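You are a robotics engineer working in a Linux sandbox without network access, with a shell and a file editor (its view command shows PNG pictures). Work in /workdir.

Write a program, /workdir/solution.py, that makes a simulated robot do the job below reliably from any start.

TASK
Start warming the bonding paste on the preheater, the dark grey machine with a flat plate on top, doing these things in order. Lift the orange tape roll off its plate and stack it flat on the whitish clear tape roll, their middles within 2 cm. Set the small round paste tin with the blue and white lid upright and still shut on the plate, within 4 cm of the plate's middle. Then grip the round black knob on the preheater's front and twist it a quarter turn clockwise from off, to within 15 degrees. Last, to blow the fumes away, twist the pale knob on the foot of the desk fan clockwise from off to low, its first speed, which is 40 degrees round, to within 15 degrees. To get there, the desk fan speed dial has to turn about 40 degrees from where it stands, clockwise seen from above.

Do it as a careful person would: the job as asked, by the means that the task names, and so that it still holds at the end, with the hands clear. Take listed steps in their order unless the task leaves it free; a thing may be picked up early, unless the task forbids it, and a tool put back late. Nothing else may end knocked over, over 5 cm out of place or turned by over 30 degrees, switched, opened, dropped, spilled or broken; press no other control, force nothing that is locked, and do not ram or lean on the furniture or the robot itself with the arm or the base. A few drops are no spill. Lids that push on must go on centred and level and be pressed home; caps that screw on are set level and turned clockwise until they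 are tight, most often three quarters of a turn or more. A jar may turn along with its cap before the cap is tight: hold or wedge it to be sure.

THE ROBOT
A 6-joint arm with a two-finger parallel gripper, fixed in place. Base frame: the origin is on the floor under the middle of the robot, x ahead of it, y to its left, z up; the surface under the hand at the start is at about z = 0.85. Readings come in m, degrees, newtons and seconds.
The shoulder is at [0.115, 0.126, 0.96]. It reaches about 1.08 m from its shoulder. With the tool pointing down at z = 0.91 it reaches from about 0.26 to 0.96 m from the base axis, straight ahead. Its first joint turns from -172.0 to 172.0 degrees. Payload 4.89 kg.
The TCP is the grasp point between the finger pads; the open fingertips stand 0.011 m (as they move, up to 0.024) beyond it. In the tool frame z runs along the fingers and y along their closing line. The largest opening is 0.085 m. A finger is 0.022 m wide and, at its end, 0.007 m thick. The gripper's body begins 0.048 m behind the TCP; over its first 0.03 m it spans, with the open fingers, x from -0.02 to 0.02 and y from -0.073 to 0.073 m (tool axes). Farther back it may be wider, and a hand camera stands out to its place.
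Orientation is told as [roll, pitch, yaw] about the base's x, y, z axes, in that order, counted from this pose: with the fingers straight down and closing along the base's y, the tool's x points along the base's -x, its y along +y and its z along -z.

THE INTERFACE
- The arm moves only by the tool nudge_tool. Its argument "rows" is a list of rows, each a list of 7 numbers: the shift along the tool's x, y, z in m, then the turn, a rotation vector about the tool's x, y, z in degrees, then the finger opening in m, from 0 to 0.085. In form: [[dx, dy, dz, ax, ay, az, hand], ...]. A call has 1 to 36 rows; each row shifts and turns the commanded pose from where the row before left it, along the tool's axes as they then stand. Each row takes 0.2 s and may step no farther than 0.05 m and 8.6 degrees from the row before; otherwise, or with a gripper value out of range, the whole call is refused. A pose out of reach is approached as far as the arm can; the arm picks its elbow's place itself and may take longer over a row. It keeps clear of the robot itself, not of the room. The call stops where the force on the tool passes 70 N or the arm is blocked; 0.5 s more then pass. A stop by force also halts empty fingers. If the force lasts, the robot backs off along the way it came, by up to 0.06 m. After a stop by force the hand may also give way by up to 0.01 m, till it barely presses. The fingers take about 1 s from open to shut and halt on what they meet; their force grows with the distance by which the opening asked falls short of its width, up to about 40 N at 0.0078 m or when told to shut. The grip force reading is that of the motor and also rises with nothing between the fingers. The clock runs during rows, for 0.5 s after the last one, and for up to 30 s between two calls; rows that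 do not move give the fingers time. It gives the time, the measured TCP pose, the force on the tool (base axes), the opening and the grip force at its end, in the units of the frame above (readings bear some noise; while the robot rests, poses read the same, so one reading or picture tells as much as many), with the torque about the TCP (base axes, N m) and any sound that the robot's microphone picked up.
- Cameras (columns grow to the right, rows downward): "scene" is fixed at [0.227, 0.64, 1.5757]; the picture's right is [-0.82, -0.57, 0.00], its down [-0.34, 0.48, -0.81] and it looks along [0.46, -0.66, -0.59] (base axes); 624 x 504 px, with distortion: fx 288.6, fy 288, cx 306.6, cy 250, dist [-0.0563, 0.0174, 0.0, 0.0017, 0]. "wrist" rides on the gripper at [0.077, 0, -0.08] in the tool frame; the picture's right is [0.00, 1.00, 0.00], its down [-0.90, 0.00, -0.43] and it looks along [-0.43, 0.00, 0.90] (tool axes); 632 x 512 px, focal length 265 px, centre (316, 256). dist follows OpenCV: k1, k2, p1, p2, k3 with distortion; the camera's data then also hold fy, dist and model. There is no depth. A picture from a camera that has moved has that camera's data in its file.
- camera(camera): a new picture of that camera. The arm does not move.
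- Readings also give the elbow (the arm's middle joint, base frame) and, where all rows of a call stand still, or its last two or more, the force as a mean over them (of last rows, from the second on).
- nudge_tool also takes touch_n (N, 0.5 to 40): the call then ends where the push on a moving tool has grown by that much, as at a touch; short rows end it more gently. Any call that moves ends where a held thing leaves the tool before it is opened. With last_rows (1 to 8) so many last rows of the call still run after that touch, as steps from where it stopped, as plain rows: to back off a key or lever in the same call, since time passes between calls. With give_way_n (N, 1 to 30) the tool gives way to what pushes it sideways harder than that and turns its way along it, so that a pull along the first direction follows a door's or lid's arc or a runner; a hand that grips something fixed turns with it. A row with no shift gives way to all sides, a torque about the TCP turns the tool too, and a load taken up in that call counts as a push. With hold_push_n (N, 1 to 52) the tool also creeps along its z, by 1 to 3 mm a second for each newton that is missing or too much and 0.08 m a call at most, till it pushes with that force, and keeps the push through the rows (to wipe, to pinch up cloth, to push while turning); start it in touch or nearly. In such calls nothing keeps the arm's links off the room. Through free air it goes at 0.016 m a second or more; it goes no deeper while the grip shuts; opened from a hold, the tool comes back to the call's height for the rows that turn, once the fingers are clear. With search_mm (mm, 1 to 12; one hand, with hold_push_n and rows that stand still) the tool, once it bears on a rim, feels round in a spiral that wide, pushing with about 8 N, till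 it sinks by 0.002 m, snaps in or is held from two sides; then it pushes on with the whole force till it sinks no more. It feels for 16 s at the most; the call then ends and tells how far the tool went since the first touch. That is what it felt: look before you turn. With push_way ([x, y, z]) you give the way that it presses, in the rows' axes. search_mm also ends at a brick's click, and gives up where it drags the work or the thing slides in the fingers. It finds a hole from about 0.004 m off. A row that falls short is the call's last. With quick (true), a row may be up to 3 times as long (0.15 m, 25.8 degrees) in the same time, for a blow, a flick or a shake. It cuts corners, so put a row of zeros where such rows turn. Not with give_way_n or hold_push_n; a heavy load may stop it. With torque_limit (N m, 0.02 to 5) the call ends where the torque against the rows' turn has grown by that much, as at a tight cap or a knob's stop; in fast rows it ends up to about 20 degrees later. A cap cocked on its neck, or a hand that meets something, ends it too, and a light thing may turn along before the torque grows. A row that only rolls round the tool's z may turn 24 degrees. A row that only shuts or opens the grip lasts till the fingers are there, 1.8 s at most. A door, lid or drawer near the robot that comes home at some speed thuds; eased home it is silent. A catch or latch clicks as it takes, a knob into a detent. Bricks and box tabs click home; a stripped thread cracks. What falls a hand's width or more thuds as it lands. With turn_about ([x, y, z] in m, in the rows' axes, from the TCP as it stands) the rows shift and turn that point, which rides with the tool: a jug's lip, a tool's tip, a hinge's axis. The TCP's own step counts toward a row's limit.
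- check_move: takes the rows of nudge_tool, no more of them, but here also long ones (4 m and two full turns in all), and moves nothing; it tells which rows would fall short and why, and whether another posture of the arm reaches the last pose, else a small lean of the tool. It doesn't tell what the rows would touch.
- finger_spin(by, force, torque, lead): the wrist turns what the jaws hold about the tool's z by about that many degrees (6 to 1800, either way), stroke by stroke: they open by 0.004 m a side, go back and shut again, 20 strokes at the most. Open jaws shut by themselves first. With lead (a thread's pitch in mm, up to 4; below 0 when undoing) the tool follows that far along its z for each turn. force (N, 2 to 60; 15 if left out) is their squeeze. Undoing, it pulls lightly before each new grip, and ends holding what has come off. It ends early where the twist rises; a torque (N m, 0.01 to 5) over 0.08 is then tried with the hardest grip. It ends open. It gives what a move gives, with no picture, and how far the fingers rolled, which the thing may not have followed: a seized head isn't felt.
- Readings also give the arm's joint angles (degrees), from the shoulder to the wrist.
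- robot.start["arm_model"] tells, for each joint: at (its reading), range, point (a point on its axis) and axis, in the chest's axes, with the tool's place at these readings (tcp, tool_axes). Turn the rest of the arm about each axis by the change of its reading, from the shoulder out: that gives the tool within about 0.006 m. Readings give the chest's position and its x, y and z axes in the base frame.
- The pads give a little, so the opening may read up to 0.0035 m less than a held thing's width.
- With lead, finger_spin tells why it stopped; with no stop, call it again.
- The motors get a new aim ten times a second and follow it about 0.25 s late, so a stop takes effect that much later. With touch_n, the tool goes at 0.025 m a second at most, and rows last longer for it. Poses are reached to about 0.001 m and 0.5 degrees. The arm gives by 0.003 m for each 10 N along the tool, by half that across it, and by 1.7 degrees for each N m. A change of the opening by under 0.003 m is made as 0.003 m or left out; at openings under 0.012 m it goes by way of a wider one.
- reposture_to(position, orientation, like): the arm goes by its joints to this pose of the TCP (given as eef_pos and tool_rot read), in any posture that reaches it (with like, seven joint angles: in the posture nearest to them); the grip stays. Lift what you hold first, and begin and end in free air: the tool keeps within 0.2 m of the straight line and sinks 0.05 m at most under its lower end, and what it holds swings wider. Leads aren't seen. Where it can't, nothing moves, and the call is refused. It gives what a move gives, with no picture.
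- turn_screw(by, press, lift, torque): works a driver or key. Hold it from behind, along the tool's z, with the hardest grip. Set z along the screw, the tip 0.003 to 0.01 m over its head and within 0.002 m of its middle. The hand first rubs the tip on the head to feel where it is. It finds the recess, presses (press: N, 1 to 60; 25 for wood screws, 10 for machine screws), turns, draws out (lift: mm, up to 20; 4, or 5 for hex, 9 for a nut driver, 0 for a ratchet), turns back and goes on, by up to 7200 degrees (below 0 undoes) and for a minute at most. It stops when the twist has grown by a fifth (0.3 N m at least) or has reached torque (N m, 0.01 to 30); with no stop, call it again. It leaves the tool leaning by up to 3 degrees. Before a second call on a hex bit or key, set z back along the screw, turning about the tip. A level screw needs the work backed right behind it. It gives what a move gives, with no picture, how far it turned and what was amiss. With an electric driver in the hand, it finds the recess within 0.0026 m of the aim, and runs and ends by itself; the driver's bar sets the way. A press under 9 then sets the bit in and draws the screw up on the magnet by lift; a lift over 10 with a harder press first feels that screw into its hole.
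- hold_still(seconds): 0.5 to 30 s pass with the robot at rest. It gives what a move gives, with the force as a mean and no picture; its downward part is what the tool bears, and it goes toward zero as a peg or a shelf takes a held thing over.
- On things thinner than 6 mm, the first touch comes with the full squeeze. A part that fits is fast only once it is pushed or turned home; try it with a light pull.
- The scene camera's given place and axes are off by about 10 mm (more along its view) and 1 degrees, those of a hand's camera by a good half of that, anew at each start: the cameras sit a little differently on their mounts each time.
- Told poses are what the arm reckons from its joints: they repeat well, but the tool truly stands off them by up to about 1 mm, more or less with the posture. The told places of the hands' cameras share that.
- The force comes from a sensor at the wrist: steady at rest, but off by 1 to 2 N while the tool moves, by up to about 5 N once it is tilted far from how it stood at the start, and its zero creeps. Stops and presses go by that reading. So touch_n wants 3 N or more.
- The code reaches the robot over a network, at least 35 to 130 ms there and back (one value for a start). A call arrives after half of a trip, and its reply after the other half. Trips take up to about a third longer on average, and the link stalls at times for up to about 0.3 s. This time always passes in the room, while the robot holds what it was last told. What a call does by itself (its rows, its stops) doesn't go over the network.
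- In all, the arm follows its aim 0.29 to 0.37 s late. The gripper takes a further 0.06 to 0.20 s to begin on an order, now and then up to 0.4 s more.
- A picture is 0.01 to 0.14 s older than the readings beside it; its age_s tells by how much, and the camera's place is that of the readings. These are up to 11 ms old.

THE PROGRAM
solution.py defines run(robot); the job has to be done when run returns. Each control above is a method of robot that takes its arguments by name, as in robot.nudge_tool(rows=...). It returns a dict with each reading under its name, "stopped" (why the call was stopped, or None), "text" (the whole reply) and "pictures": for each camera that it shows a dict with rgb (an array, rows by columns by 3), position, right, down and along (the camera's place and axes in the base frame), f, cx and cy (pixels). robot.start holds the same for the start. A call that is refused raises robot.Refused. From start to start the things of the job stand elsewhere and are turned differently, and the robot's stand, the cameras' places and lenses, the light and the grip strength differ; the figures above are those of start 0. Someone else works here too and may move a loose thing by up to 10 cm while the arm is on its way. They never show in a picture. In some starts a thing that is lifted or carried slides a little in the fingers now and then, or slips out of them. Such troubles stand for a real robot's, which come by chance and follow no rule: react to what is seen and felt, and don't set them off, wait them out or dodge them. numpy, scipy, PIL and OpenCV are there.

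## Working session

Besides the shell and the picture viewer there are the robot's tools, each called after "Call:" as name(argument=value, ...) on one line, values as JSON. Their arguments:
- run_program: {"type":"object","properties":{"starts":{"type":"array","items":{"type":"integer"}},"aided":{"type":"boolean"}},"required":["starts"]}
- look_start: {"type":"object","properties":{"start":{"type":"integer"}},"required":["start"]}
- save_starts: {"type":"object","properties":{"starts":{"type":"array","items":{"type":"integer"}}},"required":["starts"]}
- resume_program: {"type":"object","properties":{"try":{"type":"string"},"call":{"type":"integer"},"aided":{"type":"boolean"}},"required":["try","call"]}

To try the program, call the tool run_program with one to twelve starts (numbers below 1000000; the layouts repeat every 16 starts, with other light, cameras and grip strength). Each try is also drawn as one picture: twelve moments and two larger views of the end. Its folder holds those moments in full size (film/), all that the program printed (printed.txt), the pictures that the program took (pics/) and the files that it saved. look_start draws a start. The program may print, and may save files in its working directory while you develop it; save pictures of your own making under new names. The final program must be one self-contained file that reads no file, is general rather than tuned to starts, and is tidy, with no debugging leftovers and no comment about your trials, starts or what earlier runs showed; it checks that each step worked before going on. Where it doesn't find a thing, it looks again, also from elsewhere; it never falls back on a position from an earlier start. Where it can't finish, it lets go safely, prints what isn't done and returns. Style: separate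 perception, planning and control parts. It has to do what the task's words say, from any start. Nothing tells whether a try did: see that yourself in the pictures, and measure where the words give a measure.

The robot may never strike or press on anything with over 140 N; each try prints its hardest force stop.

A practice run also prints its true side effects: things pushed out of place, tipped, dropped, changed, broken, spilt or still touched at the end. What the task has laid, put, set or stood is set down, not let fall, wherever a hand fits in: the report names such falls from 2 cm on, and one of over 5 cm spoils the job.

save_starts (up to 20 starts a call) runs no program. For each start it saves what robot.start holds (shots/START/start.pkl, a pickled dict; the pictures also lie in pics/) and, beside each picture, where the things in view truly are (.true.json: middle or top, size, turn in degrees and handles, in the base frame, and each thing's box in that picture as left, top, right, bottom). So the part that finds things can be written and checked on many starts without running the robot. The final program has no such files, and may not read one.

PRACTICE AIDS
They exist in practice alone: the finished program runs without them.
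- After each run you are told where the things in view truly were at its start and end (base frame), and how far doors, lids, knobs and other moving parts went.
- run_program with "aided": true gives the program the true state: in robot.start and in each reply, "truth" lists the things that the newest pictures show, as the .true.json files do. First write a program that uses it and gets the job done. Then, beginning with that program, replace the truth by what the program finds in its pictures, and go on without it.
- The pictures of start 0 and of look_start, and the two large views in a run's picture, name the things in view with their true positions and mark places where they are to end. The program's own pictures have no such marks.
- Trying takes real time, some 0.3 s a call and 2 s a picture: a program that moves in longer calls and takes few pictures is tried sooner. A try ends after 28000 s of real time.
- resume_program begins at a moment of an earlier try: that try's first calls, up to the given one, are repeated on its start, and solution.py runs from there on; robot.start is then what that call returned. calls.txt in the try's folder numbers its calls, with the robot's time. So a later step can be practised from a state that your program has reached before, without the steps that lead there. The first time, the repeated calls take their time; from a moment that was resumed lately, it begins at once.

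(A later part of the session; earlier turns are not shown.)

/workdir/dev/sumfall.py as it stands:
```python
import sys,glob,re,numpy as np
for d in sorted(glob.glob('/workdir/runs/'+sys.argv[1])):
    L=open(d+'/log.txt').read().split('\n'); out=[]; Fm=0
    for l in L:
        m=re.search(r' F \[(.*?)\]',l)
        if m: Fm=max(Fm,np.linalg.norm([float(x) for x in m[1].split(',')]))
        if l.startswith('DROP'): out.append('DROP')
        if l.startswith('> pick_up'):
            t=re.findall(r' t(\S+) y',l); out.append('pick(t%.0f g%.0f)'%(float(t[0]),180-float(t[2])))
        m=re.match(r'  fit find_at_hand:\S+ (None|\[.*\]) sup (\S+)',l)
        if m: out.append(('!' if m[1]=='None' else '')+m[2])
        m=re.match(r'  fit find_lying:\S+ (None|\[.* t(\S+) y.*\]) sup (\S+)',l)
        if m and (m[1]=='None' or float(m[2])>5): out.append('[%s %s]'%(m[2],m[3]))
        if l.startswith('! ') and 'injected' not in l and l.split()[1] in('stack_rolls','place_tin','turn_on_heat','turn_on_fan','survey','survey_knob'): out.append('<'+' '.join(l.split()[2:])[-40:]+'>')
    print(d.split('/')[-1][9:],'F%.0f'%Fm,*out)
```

Call:
run_program(starts=[504,505,506,507,508,509,510,511,496,498])

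```text
start 504: the program ran to its end; ended at 293 s after 227 calls; force stops 0; side effects: none; picture: runs/012_start504/film.png
truly, at the start (base frame, m): heat tape roll middle [0.881, 0.016, 0.933], turned 63.0 degrees; clear tape roll middle [0.597, 0.198, 0.856], turned -50.0 degrees; bonding paste tin middle [0.657, -0.01, 0.858], turned -90.0 degrees; preheater plate top [0.88, 0.105, 0.928], turned -90.0 degrees; preheater dial middle [0.761, 0.05, 0.884], turned to 0.0 degrees (shut 0.0, open 270.0); desk fan speed dial middle [0.861, -0.208, 0.897], turned to 0.0 degrees (shut 0.0, open 120.0); rubber stamp middle [0.59, -0.15, 0.889], turned -80.0 degrees; paste tin lid middle [0.657, -0.01, 0.865], turned -90.0 degrees; desk fan vanes middle [0.887, -0.22, 1.115], turned to -0.0 degrees (shut 0.0, open 180.0); ink pad middle [0.62, -0.29, 0.858], turned -90.0 degrees; desk fan middle [0.924, -0.237, 1.049], turned -115.0 degrees
truly, at the end (base frame, m): heat tape roll middle [0.596, 0.198, 0.867], turned 66.0 degrees; clear tape roll middle [0.597, 0.198, 0.856], turned -50.0 degrees; bonding paste tin middle [0.877, 0.104, 0.936], turned -90.0 degrees; preheater plate top [0.88, 0.105, 0.928], turned -90.0 degrees; preheater dial middle [0.761, 0.05, 0.884], turned to 89.9 degrees (shut 0.0, open 270.0); desk fan speed dial middle [0.861, -0.208, 0.897], turned to 47.2 degrees (shut 0.0, open 120.0); rubber stamp middle [0.59, -0.15, 0.889], turned -80.0 degrees; paste tin lid middle [0.877, 0.104, 0.943], turned -90.0 degrees; desk fan vanes middle [0.887, -0.22, 1.115], turned to 70259.0 degrees (shut 0.0, open 180.0); preheater middle [0.877, 0.105, 0.889], turned -90.0 degrees
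truly, parts that move: preheater dial turns from 0 (shut) to 270 (open) degrees: 0 at the start, 0 to 89.9 on the way, 89.9 at the end; desk fan speed dial turns from 0 (shut) to 120 (open) degrees: 0 at the start, 0 to 47.2 on the way, 47.2 at the end; desk fan vanes turns from 0 (shut) to 180 (open) degrees: -0 at the start, -0 to 70259 on the way, 70259 at the end; test button slides from 0 (shut) to 3 (open) mm: -0 at the start, -0 to -0 on the way, -0 at the end; tester lid turns from 0 (shut) to 100 (open) degrees: 100 at the start, 100 to 100 on the way, 100 at the end
Looking again: injected
Looking again: the fingers met something on their way to the orange tape roll
Looking again: injected
The job is done.

start 505: the program ran to its end; ended at 282 s after 199 calls; force stops 0; side effects: none; picture: runs/012_start505/film.png
truly, at the start (base frame, m): heat tape roll middle [0.873, 0.182, 0.933], turned -78.0 degrees; clear tape roll middle [0.583, 0.135, 0.856], turned -167.0 degrees; preheater plate top [0.88, 0.055, 0.928], turned -90.0 degrees; preheater dial middle [0.761, 0.0, 0.884], turned to 0.0 degrees (shut 0.0, open 270.0); desk fan speed dial middle [0.861, -0.257, 0.897], turned to 0.0 degrees (shut 0.0, open 120.0); paste tin lid middle [0.657, -0.06, 0.865], turned -90.0 degrees
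truly, at the end (base frame, m): heat tape roll middle [0.582, 0.135, 0.867], turned -21.0 degrees; clear tape roll middle [0.583, 0.135, 0.856], turned -167.0 degrees; bonding paste tin middle [0.878, 0.053, 0.936], turned -90.0 degrees; preheater plate top [0.88, 0.055, 0.928], turned -90.0 degrees; preheater dial middle [0.761, 0.0, 0.884], turned to 89.8 degrees (shut 0.0, open 270.0); desk fan speed dial middle [0.861, -0.257, 0.897], turned to 45.7 degrees (shut 0.0, open 120.0); paste tin lid middle [0.878, 0.053, 0.943], turned -90.0 degrees; rubber stamp middle [0.59, -0.2, 0.889], turned -80.0 degrees; preheater middle [0.877, 0.055, 0.889], turned -90.0 degrees
truly, parts that move: preheater dial turns from 0 (shut) to 270 (open) degrees: 0 at the start, 0 to 89.8 on the way, 89.8 at the end; desk fan speed dial turns from 0 (shut) to 120 (open) degrees: 0 at the start, 0 to 45.7 on the way, 45.7 at the end; desk fan vanes turns from 0 (shut) to 180 (open) degrees: -0 at the start, -0 to 46873.8 on the way, 46873.8 at the end; test button slides from 0 (shut) to 3 (open) mm: -0 at the start, -0 to -0 on the way, -0 at the end; tester lid turns from 0 (shut) to 100 (open) degrees: 100 at the start, 100 to 100 on the way, 100 at the end
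Looking again: injected
Looking again: injected
The job is done.

start 506: the program ran to its end; ended at 257 s after 198 calls; force stops 0; side effects: none; picture: runs/012_start506/film.png
truly, at the start (base frame, m): heat tape roll middle [0.881, 0.262, 0.933], turned -73.0 degrees; clear tape roll middle [0.624, 0.268, 0.856], turned -167.0 degrees; bonding paste tin middle [0.657, -0.01, 0.858], turned -90.0 degrees; preheater plate top [0.88, 0.105, 0.928], turned -90.0 degrees; preheater dial middle [0.761, 0.05, 0.884], turned to 0.0 degrees (shut 0.0, open 270.0); desk fan speed dial middle [0.861, -0.207, 0.897], turned to 0.0 degrees (shut 0.0, open 120.0); ink pad middle [0.62, -0.29, 0.858], turned -90.0 degrees; rubber stamp middle [0.59, -0.15, 0.889], turned -80.0 degrees
truly, at the end (base frame, m): heat tape roll middle [0.624, 0.267, 0.867], turned -75.0 degrees; clear tape roll middle [0.624, 0.268, 0.856], turned -167.0 degrees; bonding paste tin middle [0.88, 0.105, 0.936], turned -90.0 degrees; preheater plate top [0.88, 0.105, 0.928], turned -90.0 degrees; preheater dial middle [0.761, 0.05, 0.884], turned to 89.9 degrees (shut 0.0, open 270.0); desk fan speed dial middle [0.861, -0.207, 0.897], turned to 45.7 degrees (shut 0.0, open 120.0); rubber stamp middle [0.59, -0.15, 0.889], turned -80.0 degrees; paste tin lid middle [0.88, 0.105, 0.943], turned -90.0 degrees; desk fan vanes middle [0.887, -0.219, 1.115], turned to 66951.6 degrees (shut 0.0, open 180.0); preheater middle [0.877, 0.105, 0.889], turned -90.0 degrees
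truly, parts that move: preheater dial turns from 0 (shut) to 270 (open) degrees: 0 at the start, 0 to 89.9 on the way, 89.9 at the end; desk fan speed dial turns from 0 (shut) to 120 (open) degrees: 0 at the start, 0 to 45.7 on the way, 45.7 at the end; desk fan vanes turns from 0 (shut) to 180 (open) degrees: -0 at the start, -0 to 66951.6 on the way, 66951.6 at the end; test button slides from 0 (shut) to 3 (open) mm: -0 at the start, -0 to -0 on the way, -0 at the end; tester lid turns from 0 (shut) to 100 (open) degrees: 100 at the start, 100 to 100 on the way, 100 at the end
Looking again: injected
Looking again: injected
The job is done.

start 507: the program ran to its end; ended at 254 s after 199 calls; force stops 0; side effects: none; picture: runs/012_start507/film.png
truly, at the start (base frame, m): heat tape roll middle [0.866, -0.033, 0.933], turned 49.0 degrees; clear tape roll middle [0.558, 0.199, 0.856], turned -171.0 degrees; bonding paste tin middle [0.657, -0.06, 0.858], turned -90.0 degrees; preheater plate top [0.88, 0.055, 0.928], turned -90.0 degrees; preheater dial middle [0.761, 0.0, 0.884], turned to 0.0 degrees (shut 0.0, open 270.0); desk fan speed dial middle [0.861, -0.257, 0.897], turned to 0.0 degrees (shut 0.0, open 120.0); rubber stamp middle [0.59, -0.2, 0.889], turned -80.0 degrees
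truly, at the end (base frame, m): heat tape roll middle [0.558, 0.2, 0.867], turned 55.0 degrees; clear tape roll middle [0.558, 0.199, 0.856], turned -171.0 degrees; bonding paste tin middle [0.883, 0.056, 0.936], turned -89.0 degrees; preheater plate top [0.88, 0.055, 0.928], turned -90.0 degrees; preheater dial middle [0.761, 0.0, 0.884], turned to 91.0 degrees (shut 0.0, open 270.0); desk fan speed dial middle [0.861, -0.257, 0.897], turned to 46.0 degrees (shut 0.0, open 120.0); rubber stamp middle [0.59, -0.2, 0.889], turned -80.0 degrees; paste tin lid middle [0.883, 0.056, 0.943], turned -89.0 degrees; preheater middle [0.877, 0.055, 0.889], turned -90.0 degrees
truly, parts that move: preheater dial turns from 0 (shut) to 270 (open) degrees: 0 at the start, 0 to 91 on the way, 91 at the end; desk fan speed dial turns from 0 (shut) to 120 (open) degrees: 0 at the start, 0 to 46 on the way, 46 at the end; desk fan vanes turns from 0 (shut) to 180 (open) degrees: -0 at the start, -0 to 39951.3 on the way, 39951.3 at the end; test button slides from 0 (shut) to 3 (open) mm: -0 at the start, -0 to -0 on the way, -0 at the end; tester lid turns from 0 (shut) to 100 (open) degrees: 100 at the start, 100 to 100 on the way, 100 at the end
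Looking again: injected
Looking again: injected
The job is done.

start 508: the program ran to its end; ended at 240 s after 182 calls; force stops 0; side effects: tape amber was dropped, not set down; picture: runs/012_start508/film.png
truly, at the start (base frame, m): heat tape roll middle [0.891, 0.057, 0.933], turned 150.0 degrees; clear tape roll middle [0.694, 0.149, 0.856], turned -174.0 degrees; bonding paste tin middle [0.707, -0.01, 0.858], turned -90.0 degrees; preheater plate top [0.93, 0.105, 0.928], turned -90.0 degrees; preheater dial middle [0.811, 0.05, 0.884], turned to 0.0 degrees (shut 0.0, open 270.0); desk fan speed dial middle [0.911, -0.208, 0.897], turned to 0.0 degrees (shut 0.0, open 120.0)
truly, at the end (base frame, m): heat tape roll middle [0.695, 0.149, 0.867], turned 156.0 degrees; clear tape roll middle [0.694, 0.149, 0.856], turned -174.0 degrees; bonding paste tin middle [0.929, 0.104, 0.936], turned -90.0 degrees; preheater plate top [0.93, 0.105, 0.928], turned -90.0 degrees; preheater dial middle [0.811, 0.05, 0.884], turned to 90.7 degrees (shut 0.0, open 270.0); desk fan speed dial middle [0.911, -0.208, 0.897], turned to 46.9 degrees (shut 0.0, open 120.0); rubber stamp middle [0.64, -0.15, 0.889], turned -80.0 degrees
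truly, parts that move: preheater dial turns from 0 (shut) to 270 (open) degrees: 0 at the start, 0 to 90.7 on the way, 90.7 at the end; desk fan speed dial turns from 0 (shut) to 120 (open) degrees: 0 at the start, 0 to 46.9 on the way, 46.9 at the end; desk fan vanes turns from 0 (shut) to 180 (open) degrees: -0 at the start, -0 to 41063 on the way, 41063 at the end; test button slides from 0 (shut) to 3 (open) mm: -0 at the start, -0 to -0 on the way, -0 at the end
Looking again: injected
Looking again: injected
The job is done.

start 509: the program ran to its end; ended at 248 s after 194 calls; force stops 0; side effects: tape amber was dropped, not set down; picture: runs/012_start509/film.png
truly, at the start (base frame, m): heat tape roll middle [0.942, 0.2, 0.933], turned 162.0 degrees; clear tape roll middle [0.742, 0.259, 0.856], turned -107.0 degrees; bonding paste tin middle [0.707, -0.01, 0.858], turned -90.0 degrees; preheater plate top [0.93, 0.105, 0.928], turned -90.0 degrees; preheater dial middle [0.811, 0.05, 0.884], turned to 0.0 degrees (shut 0.0, open 270.0); desk fan speed dial middle [0.911, -0.207, 0.897], turned to 0.0 degrees (shut 0.0, open 120.0); rubber stamp middle [0.64, -0.15, 0.889], turned -80.0 degrees; ink pad middle [0.67, -0.29, 0.858], turned -90.0 degrees; paste tin lid middle [0.707, -0.01, 0.865], turned -90.0 degrees; desk fan vanes middle [0.937, -0.219, 1.115], turned to -0.0 degrees (shut 0.0, open 180.0)
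truly, at the end (base frame, m): heat tape roll middle [0.742, 0.259, 0.867], turned 158.0 degrees; clear tape roll middle [0.741, 0.26, 0.856], turned -107.0 degrees; bonding paste tin middle [0.929, 0.103, 0.936], turned -90.0 degrees; preheater plate top [0.93, 0.105, 0.928], turned -90.0 degrees; preheater dial middle [0.811, 0.05, 0.884], turned to 90.8 degrees (shut 0.0, open 270.0); desk fan speed dial middle [0.911, -0.207, 0.897], turned to 45.7 degrees (shut 0.0, open 120.0); rubber stamp middle [0.64, -0.15, 0.889], turned -80.0 degrees
truly, parts that move: preheater dial turns from 0 (shut) to 270 (open) degrees: 0 at the start, 0 to 90.8 on the way, 90.8 at the end; desk fan speed dial turns from 0 (shut) to 120 (open) degrees: 0 at the start, 0 to 45.9 on the way, 45.7 at the end; desk fan vanes turns from 0 (shut) to 180 (open) degrees: -0 at the start, -0 to 44423.3 on the way, 44423.3 at the end; test button slides from 0 (shut) to 3 (open) mm: -0 at the start, -0 to -0 on the way, -0 at the end; tester lid turns from 0 (shut) to 100 (open) degrees: 100 at the start, 100 to 100 on the way, 100 at the end
Looking again: injected
Looking again: injected
The job is done.

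start 510: the program ran to its end; ended at 275 s after 201 calls; force stops 0; side effects: none; picture: runs/012_start510/film.png
truly, at the start (base frame, m): heat tape roll middle [0.846, 0.2, 0.933], turned 116.0 degrees; clear tape roll middle [0.59, 0.183, 0.856], turned -121.0 degrees; preheater plate top [0.88, 0.105, 0.928], turned -90.0 degrees; preheater dial middle [0.761, 0.05, 0.884], turned to 0.0 degrees (shut 0.0, open 270.0); desk fan speed dial middle [0.861, -0.207, 0.897], turned to 0.0 degrees (shut 0.0, open 120.0); paste tin lid middle [0.657, -0.01, 0.865], turned -90.0 degrees; rubber stamp middle [0.59, -0.15, 0.889], turned -80.0 degrees; desk fan vanes middle [0.887, -0.219, 1.115], turned to -0.0 degrees (shut 0.0, open 180.0); preheater middle [0.877, 0.105, 0.889], turned -90.0 degrees; ink pad middle [0.62, -0.29, 0.858], turned -90.0 degrees
truly, at the end (base frame, m): heat tape roll middle [0.589, 0.183, 0.867], turned 121.0 degrees; clear tape roll middle [0.59, 0.183, 0.856], turned -121.0 degrees; bonding paste tin middle [0.878, 0.106, 0.936], turned -90.0 degrees; preheater plate top [0.88, 0.105, 0.928], turned -90.0 degrees; preheater dial middle [0.761, 0.05, 0.884], turned to 91.0 degrees (shut 0.0, open 270.0); desk fan speed dial middle [0.861, -0.207, 0.897], turned to 48.0 degrees (shut 0.0, open 120.0); rubber stamp middle [0.59, -0.15, 0.889], turned -80.0 degrees; paste tin lid middle [0.878, 0.106, 0.943], turned -90.0 degrees; desk fan vanes middle [0.887, -0.22, 1.115], turned to 72404.9 degrees (shut 0.0, open 180.0); preheater middle [0.877, 0.105, 0.889], turned -90.0 degrees
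truly, parts that move: preheater dial turns from 0 (shut) to 270 (open) degrees: 0 at the start, 0 to 91 on the way, 91 at the end; desk fan speed dial turns from 0 (shut) to 120 (open) degrees: 0 at the start, 0 to 48 on the way, 48 at the end; desk fan vanes turns from 0 (shut) to 180 (open) degrees: -0 at the start, -0 to 72404.9 on the way, 72404.9 at the end; test button slides from 0 (shut) to 3 (open) mm: -0 at the start, -0 to -0 on the way, -0 at the end; tester lid turns from 0 (shut) to 100 (open) degrees: 100 at the start, 100 to 100 on the way, 100 at the end
Looking again: injected
Looking again: injected
The job is done.

start 511: the program ran to its end; ended at 291 s after 212 calls; force stops 0; side effects: none; picture: runs/012_start511/film.png
truly, at the start (base frame, m): heat tape roll middle [0.826, 0.076, 0.933], turned -89.0 degrees; clear tape roll middle [0.564, 0.185, 0.856], turned 29.0 degrees; preheater plate top [0.88, 0.105, 0.928], turned -90.0 degrees; preheater dial middle [0.761, 0.05, 0.884], turned to 0.0 degrees (shut 0.0, open 270.0); desk fan speed dial middle [0.861, -0.208, 0.897], turned to 0.0 degrees (shut 0.0, open 120.0); rubber stamp middle [0.59, -0.15, 0.889], turned -80.0 degrees; desk fan vanes middle [0.887, -0.22, 1.115], turned to -0.0 degrees (shut 0.0, open 180.0); paste tin lid middle [0.657, -0.01, 0.865], turned -90.0 degrees; ink pad middle [0.62, -0.29, 0.858], turned -90.0 degrees
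truly, at the end (base frame, m): heat tape roll middle [0.563, 0.185, 0.867], turned -96.0 degrees; clear tape roll middle [0.564, 0.185, 0.856], turned 29.0 degrees; bonding paste tin middle [0.88, 0.104, 0.936], turned -162.0 degrees; preheater plate top [0.88, 0.105, 0.928], turned -90.0 degrees; preheater dial middle [0.761, 0.05, 0.884], turned to 89.4 degrees (shut 0.0, open 270.0); desk fan speed dial middle [0.861, -0.208, 0.897], turned to 46.6 degrees (shut 0.0, open 120.0); rubber stamp middle [0.59, -0.15, 0.889], turned -80.0 degrees; paste tin lid middle [0.88, 0.104, 0.943], turned -162.0 degrees; desk fan vanes middle [0.887, -0.22, 1.115], turned to 64249.9 degrees (shut 0.0, open 180.0); preheater middle [0.877, 0.105, 0.889], turned -90.0 degrees
truly, parts that move: preheater dial turns from 0 (shut) to 270 (open) degrees: 0 at the start, 0 to 89.4 on the way, 89.4 at the end; desk fan speed dial turns from 0 (shut) to 120 (open) degrees: 0 at the start, 0 to 46.6 on the way, 46.6 at the end; desk fan vanes turns from 0 (shut) to 180 (open) degrees: -0 at the start, -0 to 64249.9 on the way, 64249.9 at the end; test button slides from 0 (shut) to 3 (open) mm: -0 at the start, -0 to -0 on the way, -0 at the end; tester lid turns from 0 (shut) to 100 (open) degrees: 100 at the start, 100 to 100 on the way, 100 at the end
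Looking again: injected
Looking again: injected
The job is done.

start 496: the program ran to its end; ended at 272 s after 199 calls; force stops 0; side effects: none; picture: runs/012_start496/film.png
truly, at the start (base frame, m): heat tape roll middle [0.909, 0.047, 0.933], turned 168.0 degrees; clear tape roll middle [0.615, 0.102, 0.856], turned 87.0 degrees; bonding paste tin middle [0.657, -0.06, 0.858], turned -90.0 degrees; preheater plate top [0.88, 0.055, 0.928], turned -90.0 degrees; preheater dial middle [0.761, 0.0, 0.884], turned to 0.0 degrees (shut 0.0, open 270.0); desk fan speed dial middle [0.861, -0.258, 0.897], turned to 0.0 degrees (shut 0.0, open 120.0); rubber stamp middle [0.59, -0.2, 0.889], turned -80.0 degrees; paste tin lid middle [0.657, -0.06, 0.865], turned -90.0 degrees; desk fan vanes middle [0.887, -0.27, 1.115], turned to -0.0 degrees (shut 0.0, open 180.0); ink pad middle [0.62, -0.34, 0.858], turned -90.0 degrees
truly, at the end (base frame, m): heat tape roll middle [0.615, 0.102, 0.867], turned 141.0 degrees; clear tape roll middle [0.615, 0.102, 0.856], turned 87.0 degrees; bonding paste tin middle [0.878, 0.052, 0.936], turned -90.0 degrees; preheater plate top [0.88, 0.055, 0.928], turned -90.0 degrees; preheater dial middle [0.761, 0.0, 0.884], turned to 90.5 degrees (shut 0.0, open 270.0); desk fan speed dial middle [0.861, -0.258, 0.897], turned to 47.4 degrees (shut 0.0, open 120.0); paste tin lid middle [0.878, 0.052, 0.943], turned -90.0 degrees; rubber stamp middle [0.59, -0.2, 0.889], turned -80.0 degrees; preheater middle [0.877, 0.055, 0.889], turned -90.0 degrees
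truly, parts that move: preheater dial turns from 0 (shut) to 270 (open) degrees: 0 at the start, 0 to 90.5 on the way, 90.5 at the end; desk fan speed dial turns from 0 (shut) to 120 (open) degrees: 0 at the start, 0 to 47.4 on the way, 47.4 at the end; desk fan vanes turns from 0 (shut) to 180 (open) degrees: -0 at the start, -0 to 47758 on the way, 47758 at the end; test button slides from 0 (shut) to 3 (open) mm: -0 at the start, -0 to -0 on the way, -0 at the end
Looking again: injected
Looking again: injected
The job is done.

start 498: the program ran to its end; ended at 262 s after 195 calls; force stops 0; side effects: tape amber tipped; picture: runs/012_start498/film.png
truly, at the start (base frame, m): heat tape roll middle [0.856, 0.189, 0.933], turned 143.0 degrees; clear tape roll middle [0.618, 0.268, 0.856], turned 113.0 degrees; bonding paste tin middle [0.657, -0.01, 0.858], turned -90.0 degrees; preheater plate top [0.88, 0.105, 0.928], turned -90.0 degrees; preheater dial middle [0.761, 0.05, 0.884], turned to 0.0 degrees (shut 0.0, open 270.0); desk fan speed dial middle [0.861, -0.207, 0.897], turned to 0.0 degrees (shut 0.0, open 120.0)
truly, at the end (base frame, m): heat tape roll middle [0.618, 0.267, 0.867], turned 36.0 degrees; clear tape roll middle [0.618, 0.268, 0.856], turned 113.0 degrees; bonding paste tin middle [0.876, 0.104, 0.936], turned -96.0 degrees; preheater plate top [0.88, 0.105, 0.928], turned -90.0 degrees; preheater dial middle [0.761, 0.05, 0.884], turned to 89.5 degrees (shut 0.0, open 270.0); desk fan speed dial middle [0.861, -0.207, 0.897], turned to 46.5 degrees (shut 0.0, open 120.0); rubber stamp middle [0.59, -0.15, 0.889], turned -80.0 degrees; paste tin lid middle [0.876, 0.104, 0.943], turned -96.0 degrees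; desk fan vanes middle [0.887, -0.219, 1.115], turned to 70789.2 degrees (shut 0.0, open 180.0); preheater middle [0.877, 0.105, 0.889], turned -90.0 degrees
truly, parts that move: preheater dial turns from 0 (shut) to 270 (open) degrees: 0 at the start, 0 to 89.5 on the way, 89.5 at the end; desk fan speed dial turns from 0 (shut) to 120 (open) degrees: 0 at the start, 0 to 46.5 on the way, 46.5 at the end; desk fan vanes turns from 0 (shut) to 180 (open) degrees: -0 at the start, -0 to 70789.2 on the way, 70789.2 at the end; test button slides from 0 (shut) to 3 (open) mm: -0 at the start, -0 to -0 on the way, -0 at the end; tester lid turns from 0 (shut) to 100 (open) degrees: 100 at the start, 100 to 100 on the way, 100 at the end
Looking again: injected
Looking again: injected
The job is done.
```

```bash
cd /workdir/dev; ls; wc -l p*.py; ls /workdir | head -50; python3 sumfall.py '012_*' | head -120
```

```text
base.py
build.sh
data.py
geo.py
hook.py
inject.py
inject2.py
lib.py
mont.py
mounts.pkl
mounts2.pkl
old
p1_head.py
p2_core.py
p3_things.py
p4_plan.py
p5_ctrl.py
p6_job.py
sumfall.py
sumlog.py
t_ba.py
t_dim.py
t_dim2.py
t_fall.py
t_find.py
t_knob.py
t_over.py
t_pad.py
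t_pad2.py
t_pad3.py
t_pad4.py
t_plan.py
v.py
v2.py
  125 p1_head.py
  231 p2_core.py
  235 p3_things.py
  219 p4_plan.py
   75 p5_ctrl.py
  267 p6_job.py
 1152 total
__pycache__
dev
pics
runs
shots
solution.py
start0
tab.py
496 F5 pick(t0 g0) 0.80 DROP [71.4 0.71] [68.6 0.64] pick(t69 g55) 0.73 0.61 pick(t0 g0) 0.92 DROP pick(t0 g0) 0.93 0.78
498 F5 pick(t0 g0) 0.72 DROP pick(t0 g0) 0.60 0.52 [6.4 0.87] pick(t0 g0) 0.91 DROP pick(t0 g0) 0.93 0.75
504 F3 pick(t0 g0) 0.74 DROP pick(t0 g0) 0.72 <ing on their way to the orange tape roll> pick(t0 g0) 0.70 0.68 pick(t0 g0) 0.89 DROP pick(t0 g0) 0.93 0.77
505 F8 pick(t0 g0) 0.73 DROP pick(t0 g0) 0.66 0.64 pick(t0 g0) 0.95 DROP pick(t0 g0) 0.93 0.75
506 F6 pick(t0 g0) 0.77 DROP pick(t0 g0) 0.73 0.59 pick(t0 g0) 0.94 DROP pick(t0 g0) 0.95 0.80
507 F7 pick(t0 g0) 0.73 DROP pick(t0 g0) 0.65 0.59 pick(t0 g0) 0.93 DROP pick(t0 g0) 0.94 0.75
508 F7 pick(t0 g0) 0.78 DROP pick(t0 g0) 0.75 0.63 pick(t0 g0) 0.91 DROP pick(t0 g0) 0.94 0.76
509 F3 pick(t0 g12) 0.66 DROP pick(t0 g0) 0.65 0.57 pick(t0 g0) 0.90 DROP pick(t0 g0) 0.93 0.77
510 F4 pick(t0 g0) 0.74 DROP pick(t0 g0) 0.58 0.57 pick(t0 g0) 0.91 DROP pick(t0 g0) 0.95 0.75
511 F8 pick(t0 g0) 0.80 DROP [8.2 0.74] [9.1 0.74] pick(t9 g0) 0.55 0.70 pick(t0 g0) 0.95 DROP [None 0.00] [175.0 0.89] [178.2 0.69] pick(t178 g150) 0.71 0.48 pick(t0 g0) 0.96 0.78
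```

```bash
cd /workdir/dev; cat p1_head.py p2_core.py
```

```text
"""Start warming the bonding paste: clear the preheater's plate, set the tin on it, turn on heat and fan.

The file has five parts: dimensions, perception, planning, control and the job itself.
Lengths are in metres and angles in degrees, in the robot's base frame unless said otherwise.
"""
from collections import namedtuple
from functools import lru_cache
from itertools import cycle, product
from operator import itemgetter

import cv2
import numpy as np
from scipy.ndimage import maximum_filter
from scipy.spatial.transform import Rotation

# ----------------------------------------------------------------------------------------------
# Dimensions and frames
# ----------------------------------------------------------------------------------------------

X, Y, Z = np.eye(3)

BENCH_Z = 0.85
ROLL_RADIUS, ROLL_MIDWALL, ROLL_BORE = 0.046, 0.042, 0.038
ORANGE_HEIGHT, CLEAR_HEIGHT = 0.010, 0.012
TIN_RADIUS, TIN_HEIGHT = 0.025, 0.019
LID_RADIUS, LID_HEIGHT, LABEL_RADIUS = 0.028, 0.009, 0.0235
PLATE_DEPTH, PLATE_WIDTH, PLATE_HEIGHT = 0.200, 0.430, 0.078
PLATE_Z = BENCH_Z + PLATE_HEIGHT
PLATE_THICKNESS = 0.006
PANEL_SETBACK = 0.111                       # from the preheater's front to the plate's middle
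PANEL_WIDTH, PANEL_BOTTOM = 0.404, 0.010
KNOB_RADIUS, KNOB_LENGTH = 0.013, 0.0185
KNOB_PLACE = np.array([-PANEL_SETBACK, -0.055, -0.044])      # from the plate's middle
POINTER_LENGTH, POINTER_WIDTH = 0.0114, 0.0034
FOOT_RADIUS, FOOT_HEIGHT = 0.105, 0.013
BOSS_RADIUS, BOSS_HEIGHT, BOSS_WALL = 0.0346, 0.035, 0.019   # the step on the fan's foot that bears the dial
DIAL_RADIUS, DIAL_HEIGHT = 0.0154, 0.015
RIB_LENGTH, RIB_WIDTH, RIB_HEIGHT = 0.032, 0.0087, 0.0115
CAGE_RADIUS, CAGE_DEPTH = 0.14, 0.11
CAGE_PLACE = np.array([0.045, 0.0, 0.225])  # the middle of the fan's cage, behind and above the dial

WIDE_OPEN = 0.085
FINGER_WIDTH, FINGER_THICKNESS = 0.022, 0.007
TOOL_DOWN = np.diag([-1.0, 1.0, -1.0])
CAMERA_PLACE = np.array([0.077, 0.0, -0.08])  # in the tool frame
CAMERA_PITCH = 25.5                           # between the camera's view and the fingers


def turn(axis, degrees):
    return Rotation.from_rotvec(np.radians(degrees) * np.asarray(axis, float)).as_matrix()


def heading(degrees):
    return turn(Z, degrees) @ X


def bearing(vector):
    return np.degrees(np.arctan2(vector[1], vector[0]))


def wrap(degrees, period=360.0):
    return (degrees + period / 2) % period - period / 2


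def level_distance(a, b):
    return float(np.linalg.norm((a - b)[:2]))


def finger_reach(opening):
    """How far the fingertips stand beyond the TCP; their links swing forward as they shut."""
    def link(width):
        return np.sqrt(0.0572 ** 2 - (width / 2 - 0.005) ** 2)
    return 0.011 + link(opening) - link(WIDE_OPEN)


class Pose(namedtuple("Pose", "origin axes")):
    """A frame: its origin, and a matrix with its axes as columns."""

    def place(self, points):
        return self.origin + np.asarray(points) @ self.axes.T

    def local(self, points):
        return (np.asarray(points) - self.origin) @ self.axes

    def carry(self, inner):
        return Pose(self.place(inner.origin), self.axes @ inner.axes)

    def relative(self, other):
        return Pose(self.local(other.origin), self.axes.T @ other.axes)

    def inverted(self):
        return Pose(self.local(np.zeros(3)), self.axes.T)

    def shifted(self, shift):
        return Pose(self.origin + shift, self.axes)

    def lifted_to(self, z):
        return self.shifted((z - self.origin[2]) * Z)

    def stepped(self, step):
        """Shifted by step[:3] along, and turned by step[3:] about, its own axes."""
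        return Pose(self.place(step[:3]), self.axes @ turn(step[3:], 1.0))

    def step_to(self, other):
        step = self.relative(other)
        return np.concatenate([step.origin, Rotation.from_matrix(step.axes).as_rotvec(degrees=True)])

    def swung(self, pivot, axis, degrees):
        rotation = turn(axis, degrees)
        return Pose(pivot + rotation @ (self.origin - pivot), rotation @ self.axes)

    @property
    def tilt(self):
        """The angle between its z axis and straight up."""
        return float(np.degrees(np.arccos(np.clip(self.axes[2, 2], -1, 1))))


def level(origin, yaw=0.0):
    return Pose(np.asarray(origin, float), turn(Z, yaw))


def spins(yaws):
    return [level(np.zeros(3), yaw) for yaw in yaws]


# ----------------------------------------------------------------------------------------------
# Perception: fitting outlines to pictures
# ----------------------------------------------------------------------------------------------

# Tones are sums of log colours, so shadows and colour casts leave their edges much the same.
TONES = {
    "light": [[1 / 3, 1 / 3, 1 / 3]],
    "red": [[1.0, 0.0, 0.0]],
    "orange": [[0.6, 0.0, -0.6]],
    "blue": [[-0.3, -0.7, 1.0]],
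    "grey": [[2.0, -2.0, 0.0]],
    "any": [[0.4, 0.4, 0.4], [2.0, -2.0, 0.0], [0.0, -2.0, 2.0]],
}
FAINT_EDGE = 0.03   # change of tone per pixel at which an edge counts half

# Points along an edge. Seen from the camera the tone is higher to the left of the tangents;
# with the tone "any", either side may be the higher.
Edge = namedtuple("Edge", "points tangents tone")
Fit = namedtuple("Fit", "pose support")


class View:
    """A wrist picture with its camera's pose; mount corrects the told pose, in the camera's axes."""

    def __init__(self, picture, mount=None):
        told = Pose(np.asarray(picture["position"], float),
                    np.column_stack([picture["right"], picture["down"], picture["along"]]))
        self.camera = told.carry(mount) if mount else told
        self.focal = np.array([picture["f"], picture.get("fy", picture["f"])])
        self.centre = np.array([picture["cx"], picture["cy"]])
        rgb = picture["rgb"]
        if np.any(picture.get("dist", 0)):
            matrix = np.vstack([np.column_stack([np.diag(self.focal), self.centre]), Z])
            rgb = cv2.undistort(rgb, matrix, np.asarray(picture["dist"], float))
        self.colour = np.log(cv2.GaussianBlur(rgb.astype(np.float32), (0, 0), 0.7) + 10)
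        self.known_slopes = {}

    def slopes(self, tone):
        """Softly saturated gradients of a tone; for "any", with their angle doubled."""
        if tone not in self.known_slopes:
            smooth = np.atleast_3d(cv2.GaussianBlur(toned(self.colour, tone), (0, 0), 1.0))
            dv, du = np.gradient(smooth, axis=(0, 1))
            power = (du ** 2 + dv ** 2).sum(axis=2, keepdims=True) + FAINT_EDGE ** 2
            self.known_slopes[tone] = (doubled(du, dv).sum(axis=2) / power if tone == "any"
                                       else np.dstack([du, dv]) / np.sqrt(power))
        return self.known_slopes[tone]

    def project(self, points):
        seen = self.camera.local(points)
        return self.centre + self.focal * seen[..., :2] / np.maximum(seen[..., 2:], 1e-3)

    def shows(self, pixels, margin=3):
        size = np.array(self.colour.shape[1::-1])
        return np.all((pixels >= margin) & (pixels < size - margin), axis=-1)

    def colours(self, points):
        return sample(self.colour, self.project(points))


def toned(colours, tone):
    return colours @ np.float32(TONES[tone]).T


def doubled(u, v):
    """Vectors with their angle doubled, so that opposite ones become alike."""
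    return np.stack([u * u - v * v, 2 * u * v], axis=-1)


def sample(image, pixels):
    """The image's values at the pixels, with channels last; zero outside of it."""
    flat = pixels.reshape(-1, 2).astype(np.float32)
    rows = np.pad(flat, ((0, -len(flat) % 512), (0, 0))).reshape(-1, 512, 2)
    values = cv2.remap(image, rows, None, cv2.INTER_LINEAR).reshape(-1, image.shape[2])
    return values[:len(flat)].reshape(*pixels.shape[:-1], -1)


def arc(radius, z, tone, first=0.0, last=360.0, count=40):
    """Part of a circle about the z axis; the tone is higher inside it."""
    angles = np.radians(first + (last - first) * (np.arange(count) + 0.5) / count)
    cos, sin, zero = np.cos(angles), np.sin(angles), np.zeros(count)
    return Edge(np.column_stack([radius * cos, radius * sin, zero + z]), np.column_stack([-sin, cos, zero]), tone)


def near_arc(eye, radius, z, tone, count=20, trim=5.0):
    first, last = facing(eye, radius)
    return arc(radius, z, tone, first + trim, last - trim, count)


def far_arc(eye, radius, z, tone, count=20, trim=5.0):
    first, last = facing(eye, radius)
    return arc(radius, z, tone, last + trim, first + 360 - trim, count)


def silhouette(eye, radius, facing_z, averted_z, tone, count):
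    """The outline of a short cylinder: one of its rims where its wall faces the eye, else the other."""
    circle = arc(radius, 0.0, tone, count=count)
    heights = np.where(circle.points @ eye > radius ** 2, facing_z, averted_z)
    return circle._replace(points=circle.points + np.outer(heights, Z))


def flanks(eye, radius, bottom, top, tone, count=4):
    """The two straight sides of a cylinder about the z axis; the tone is higher between them."""
    left, right = (radius * heading(angle) for angle in facing(eye, radius))
    return [line(right + bottom * Z, right + top * Z, tone, count), line(left + top * Z, left + bottom * Z, tone, count)]


def inverse(edge):
    return edge._replace(tangents=-edge.tangents)


def line(start, end, tone, count=10):
    start, end = np.asarray(start, float), np.asarray(end, float)
    shares = np.linspace(0.12, 0.88, count)[:, None]
    tangent = (end - start) / np.linalg.norm(end - start)
    return Edge(start + shares * (end - start), np.tile(tangent, (count, 1)), tone)


def rectangle(low, high, z, tone, counts):
    """A rectangle in a plane of constant z; the tone is higher inside it."""
    corners = [(low[0], low[1], z), (high[0], low[1], z), (high[0], high[1], z), (low[0], high[1], z)]
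    return [line(corners[k], corners[(k + 1) % 4], tone, counts[k % 2]) for k in range(4)]


def facing(eye, radius):
    """The range of bearings in which a cylinder about the z axis turns its wall to the eye."""
    half = np.degrees(np.arccos(min(1.0, radius / max(np.hypot(eye[0], eye[1]), 1e-6))))
    return bearing(eye) - half, bearing(eye) + half


def grid(xs, ys, zs=(0.0,)):
    return np.stack(np.meshgrid(xs, ys, zs, indexing="ij"), axis=-1)


def span(half, step):
    count = int(round(half / step))
    return np.arange(-count, count + 1) * step


def edge_scores(view, edge, pose, shifts):
    """For each of the shifts of a pose, how well the picture's gradients bear out an edge."""
    offsets = (shifts @ view.camera.axes).T.astype(np.float32)
    places = view.camera.local(pose.place(edge.points)).astype(np.float32)
    tangents = (edge.tangents @ pose.axes.T @ view.camera.axes).astype(np.float32)
    focal, centre = view.focal.astype(np.float32), view.centre.astype(np.float32)
    scores = np.zeros(len(shifts), np.float32)
    for place, (tx, ty, tz) in zip(places, tangents):
        x, y, depth = offsets + place[:, None]
        u, v = np.array([x, y]) / np.maximum(depth, 1e-3)
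        nu, nv = ty - v * tz, u * tz - tx
        length = np.sqrt(nu * nu + nv * nv) + 1e-9
        nu, nv = doubled(nu / length, nv / length).T if edge.tone == "any" else (nu / length, nv / length)
        du, dv = sample(view.slopes(edge.tone), np.stack([centre[0] + focal[0] * u, centre[1] + focal[1] * v], axis=-1)).T
        scores += du * nu + dv * nv
    return scores


def scan(views, outline, pose, shifts, stances=None, count=1):
    """The poses at which an outline fits best, over a grid of shifts and a list of stances in a pose's frame."""
    flat = shifts.reshape(-1, 3) @ pose.axes.T
    poses = [pose.carry(stance) for stance in stances] if stances else [pose]
    scores = np.array([sum(edge_scores(view, edge, turned, flat) for view in views
                           for edge in outline(turned.local(view.camera.origin))) for turned in poses])
    volume = scores.reshape(len(poses), *shifts.shape[:-1])
    peaks = np.flatnonzero(volume == maximum_filter(volume, size=5))
    best = peaks[np.argsort(-scores.flat[peaks])[:count]]
    return [poses[k].shifted(flat[i]) for k, i in zip(*np.divmod(best, len(flat)))]


def match_edge(view, edge, pose, reach):
    """Search across an edge: the pixels where it lies, its normals, and a weight for each point."""
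    pixels = view.project(pose.place(edge.points))
    ahead = view.project(pose.place(edge.points + 1e-4 * edge.tangents)) - pixels
    normals = ahead[:, ::-1] * [1, -1] / (np.linalg.norm(ahead, axis=1, keepdims=True) + 1e-12)
    steps = span(reach + 1.0, 0.5)
    profiles = toned(sample(view.colour, pixels[:, None] + steps[:, None] * normals[:, None]), edge.tone)
    slopes = profiles[:, 2:] - profiles[:, :-2]
    slopes = np.linalg.norm(slopes, axis=2) if edge.tone == "any" else slopes[..., 0]
    offsets = steps[2:-2]
    before, middle, after = slopes[:, :-2], slopes[:, 1:-1], slopes[:, 2:]
    strength = np.where((middle >= before) & (middle > after), np.maximum(middle, 0), 0)
    best = np.arange(len(pixels)), np.argmax(strength * (1 - 0.6 * (offsets / reach) ** 2), axis=1)
    bend = np.minimum(before[best] - 2 * middle[best] + after[best], -1e-9)
    offset = offsets[best[1]] + np.clip(0.25 * (before[best] - after[best]) / bend, -0.25, 0.25)
    weight = strength[best] ** 2 / (strength[best] ** 2 + FAINT_EDGE ** 2) * view.shows(pixels)
    return pixels + offset[:, None] * normals, normals, weight


def refine(views, outline, start, spread, reaches=(5, 4, 3, 2, 2)):
    """Fit an outline's pose by robust least squares.

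    spread tells how far each of the six values of Pose.stepped is expected to be off. The support
    is the share of the outline in view that lies on edges of the pictures.
    """
    spread = np.asarray(spread, float)
    free = np.flatnonzero(spread)
    values = np.zeros(len(free))

    def pose_of(values):
        step = np.zeros(6)
        step[free] = values * spread[free]
        return start.stepped(step)

    def misses(values):
        pose = pose_of(values)
        return np.concatenate([((view.project(pose.place(edge.points)) - pixels) * normals).sum(axis=1)
                               for view, edge, pixels, normals, _ in matches])

    for reach in reaches:
        pose = pose_of(values)
        matches = [(view, edge, *match_edge(view, edge, pose, reach))
                   for view in views for edge in outline(pose.local(view.camera.origin))]
        strength = np.concatenate([match[-1] for match in matches])
        miss = misses(values)
        slope = np.column_stack([(misses(values + 1e-3 * unit) - miss) / 1e-3 for unit in np.eye(len(free))])
        change = np.zeros(len(free))
        for _ in range(4):
            weight = strength / (1 + ((miss + slope @ change) / (0.5 * reach)) ** 2) ** 2
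            change = -np.linalg.solve(slope.T @ (weight[:, None] * slope) + np.eye(len(free)),
                                      slope.T @ (weight * miss) + values)
        values = values + change
    in_view = sum(view.shows(pixels).sum() for view, _, pixels, _, _ in matches)
    on_edges = strength[np.abs(misses(values)) < 1.2].sum()
    return Fit(pose_of(values), float(on_edges / max(in_view, 0.6 * len(strength))))


def best_fit(fits, least):
    """The pose of the best supported fit, or None if it has too little support."""
    best = max(fits, key=lambda fit: fit.support, default=None)
    return best.pose if best and best.support >= least else None
```

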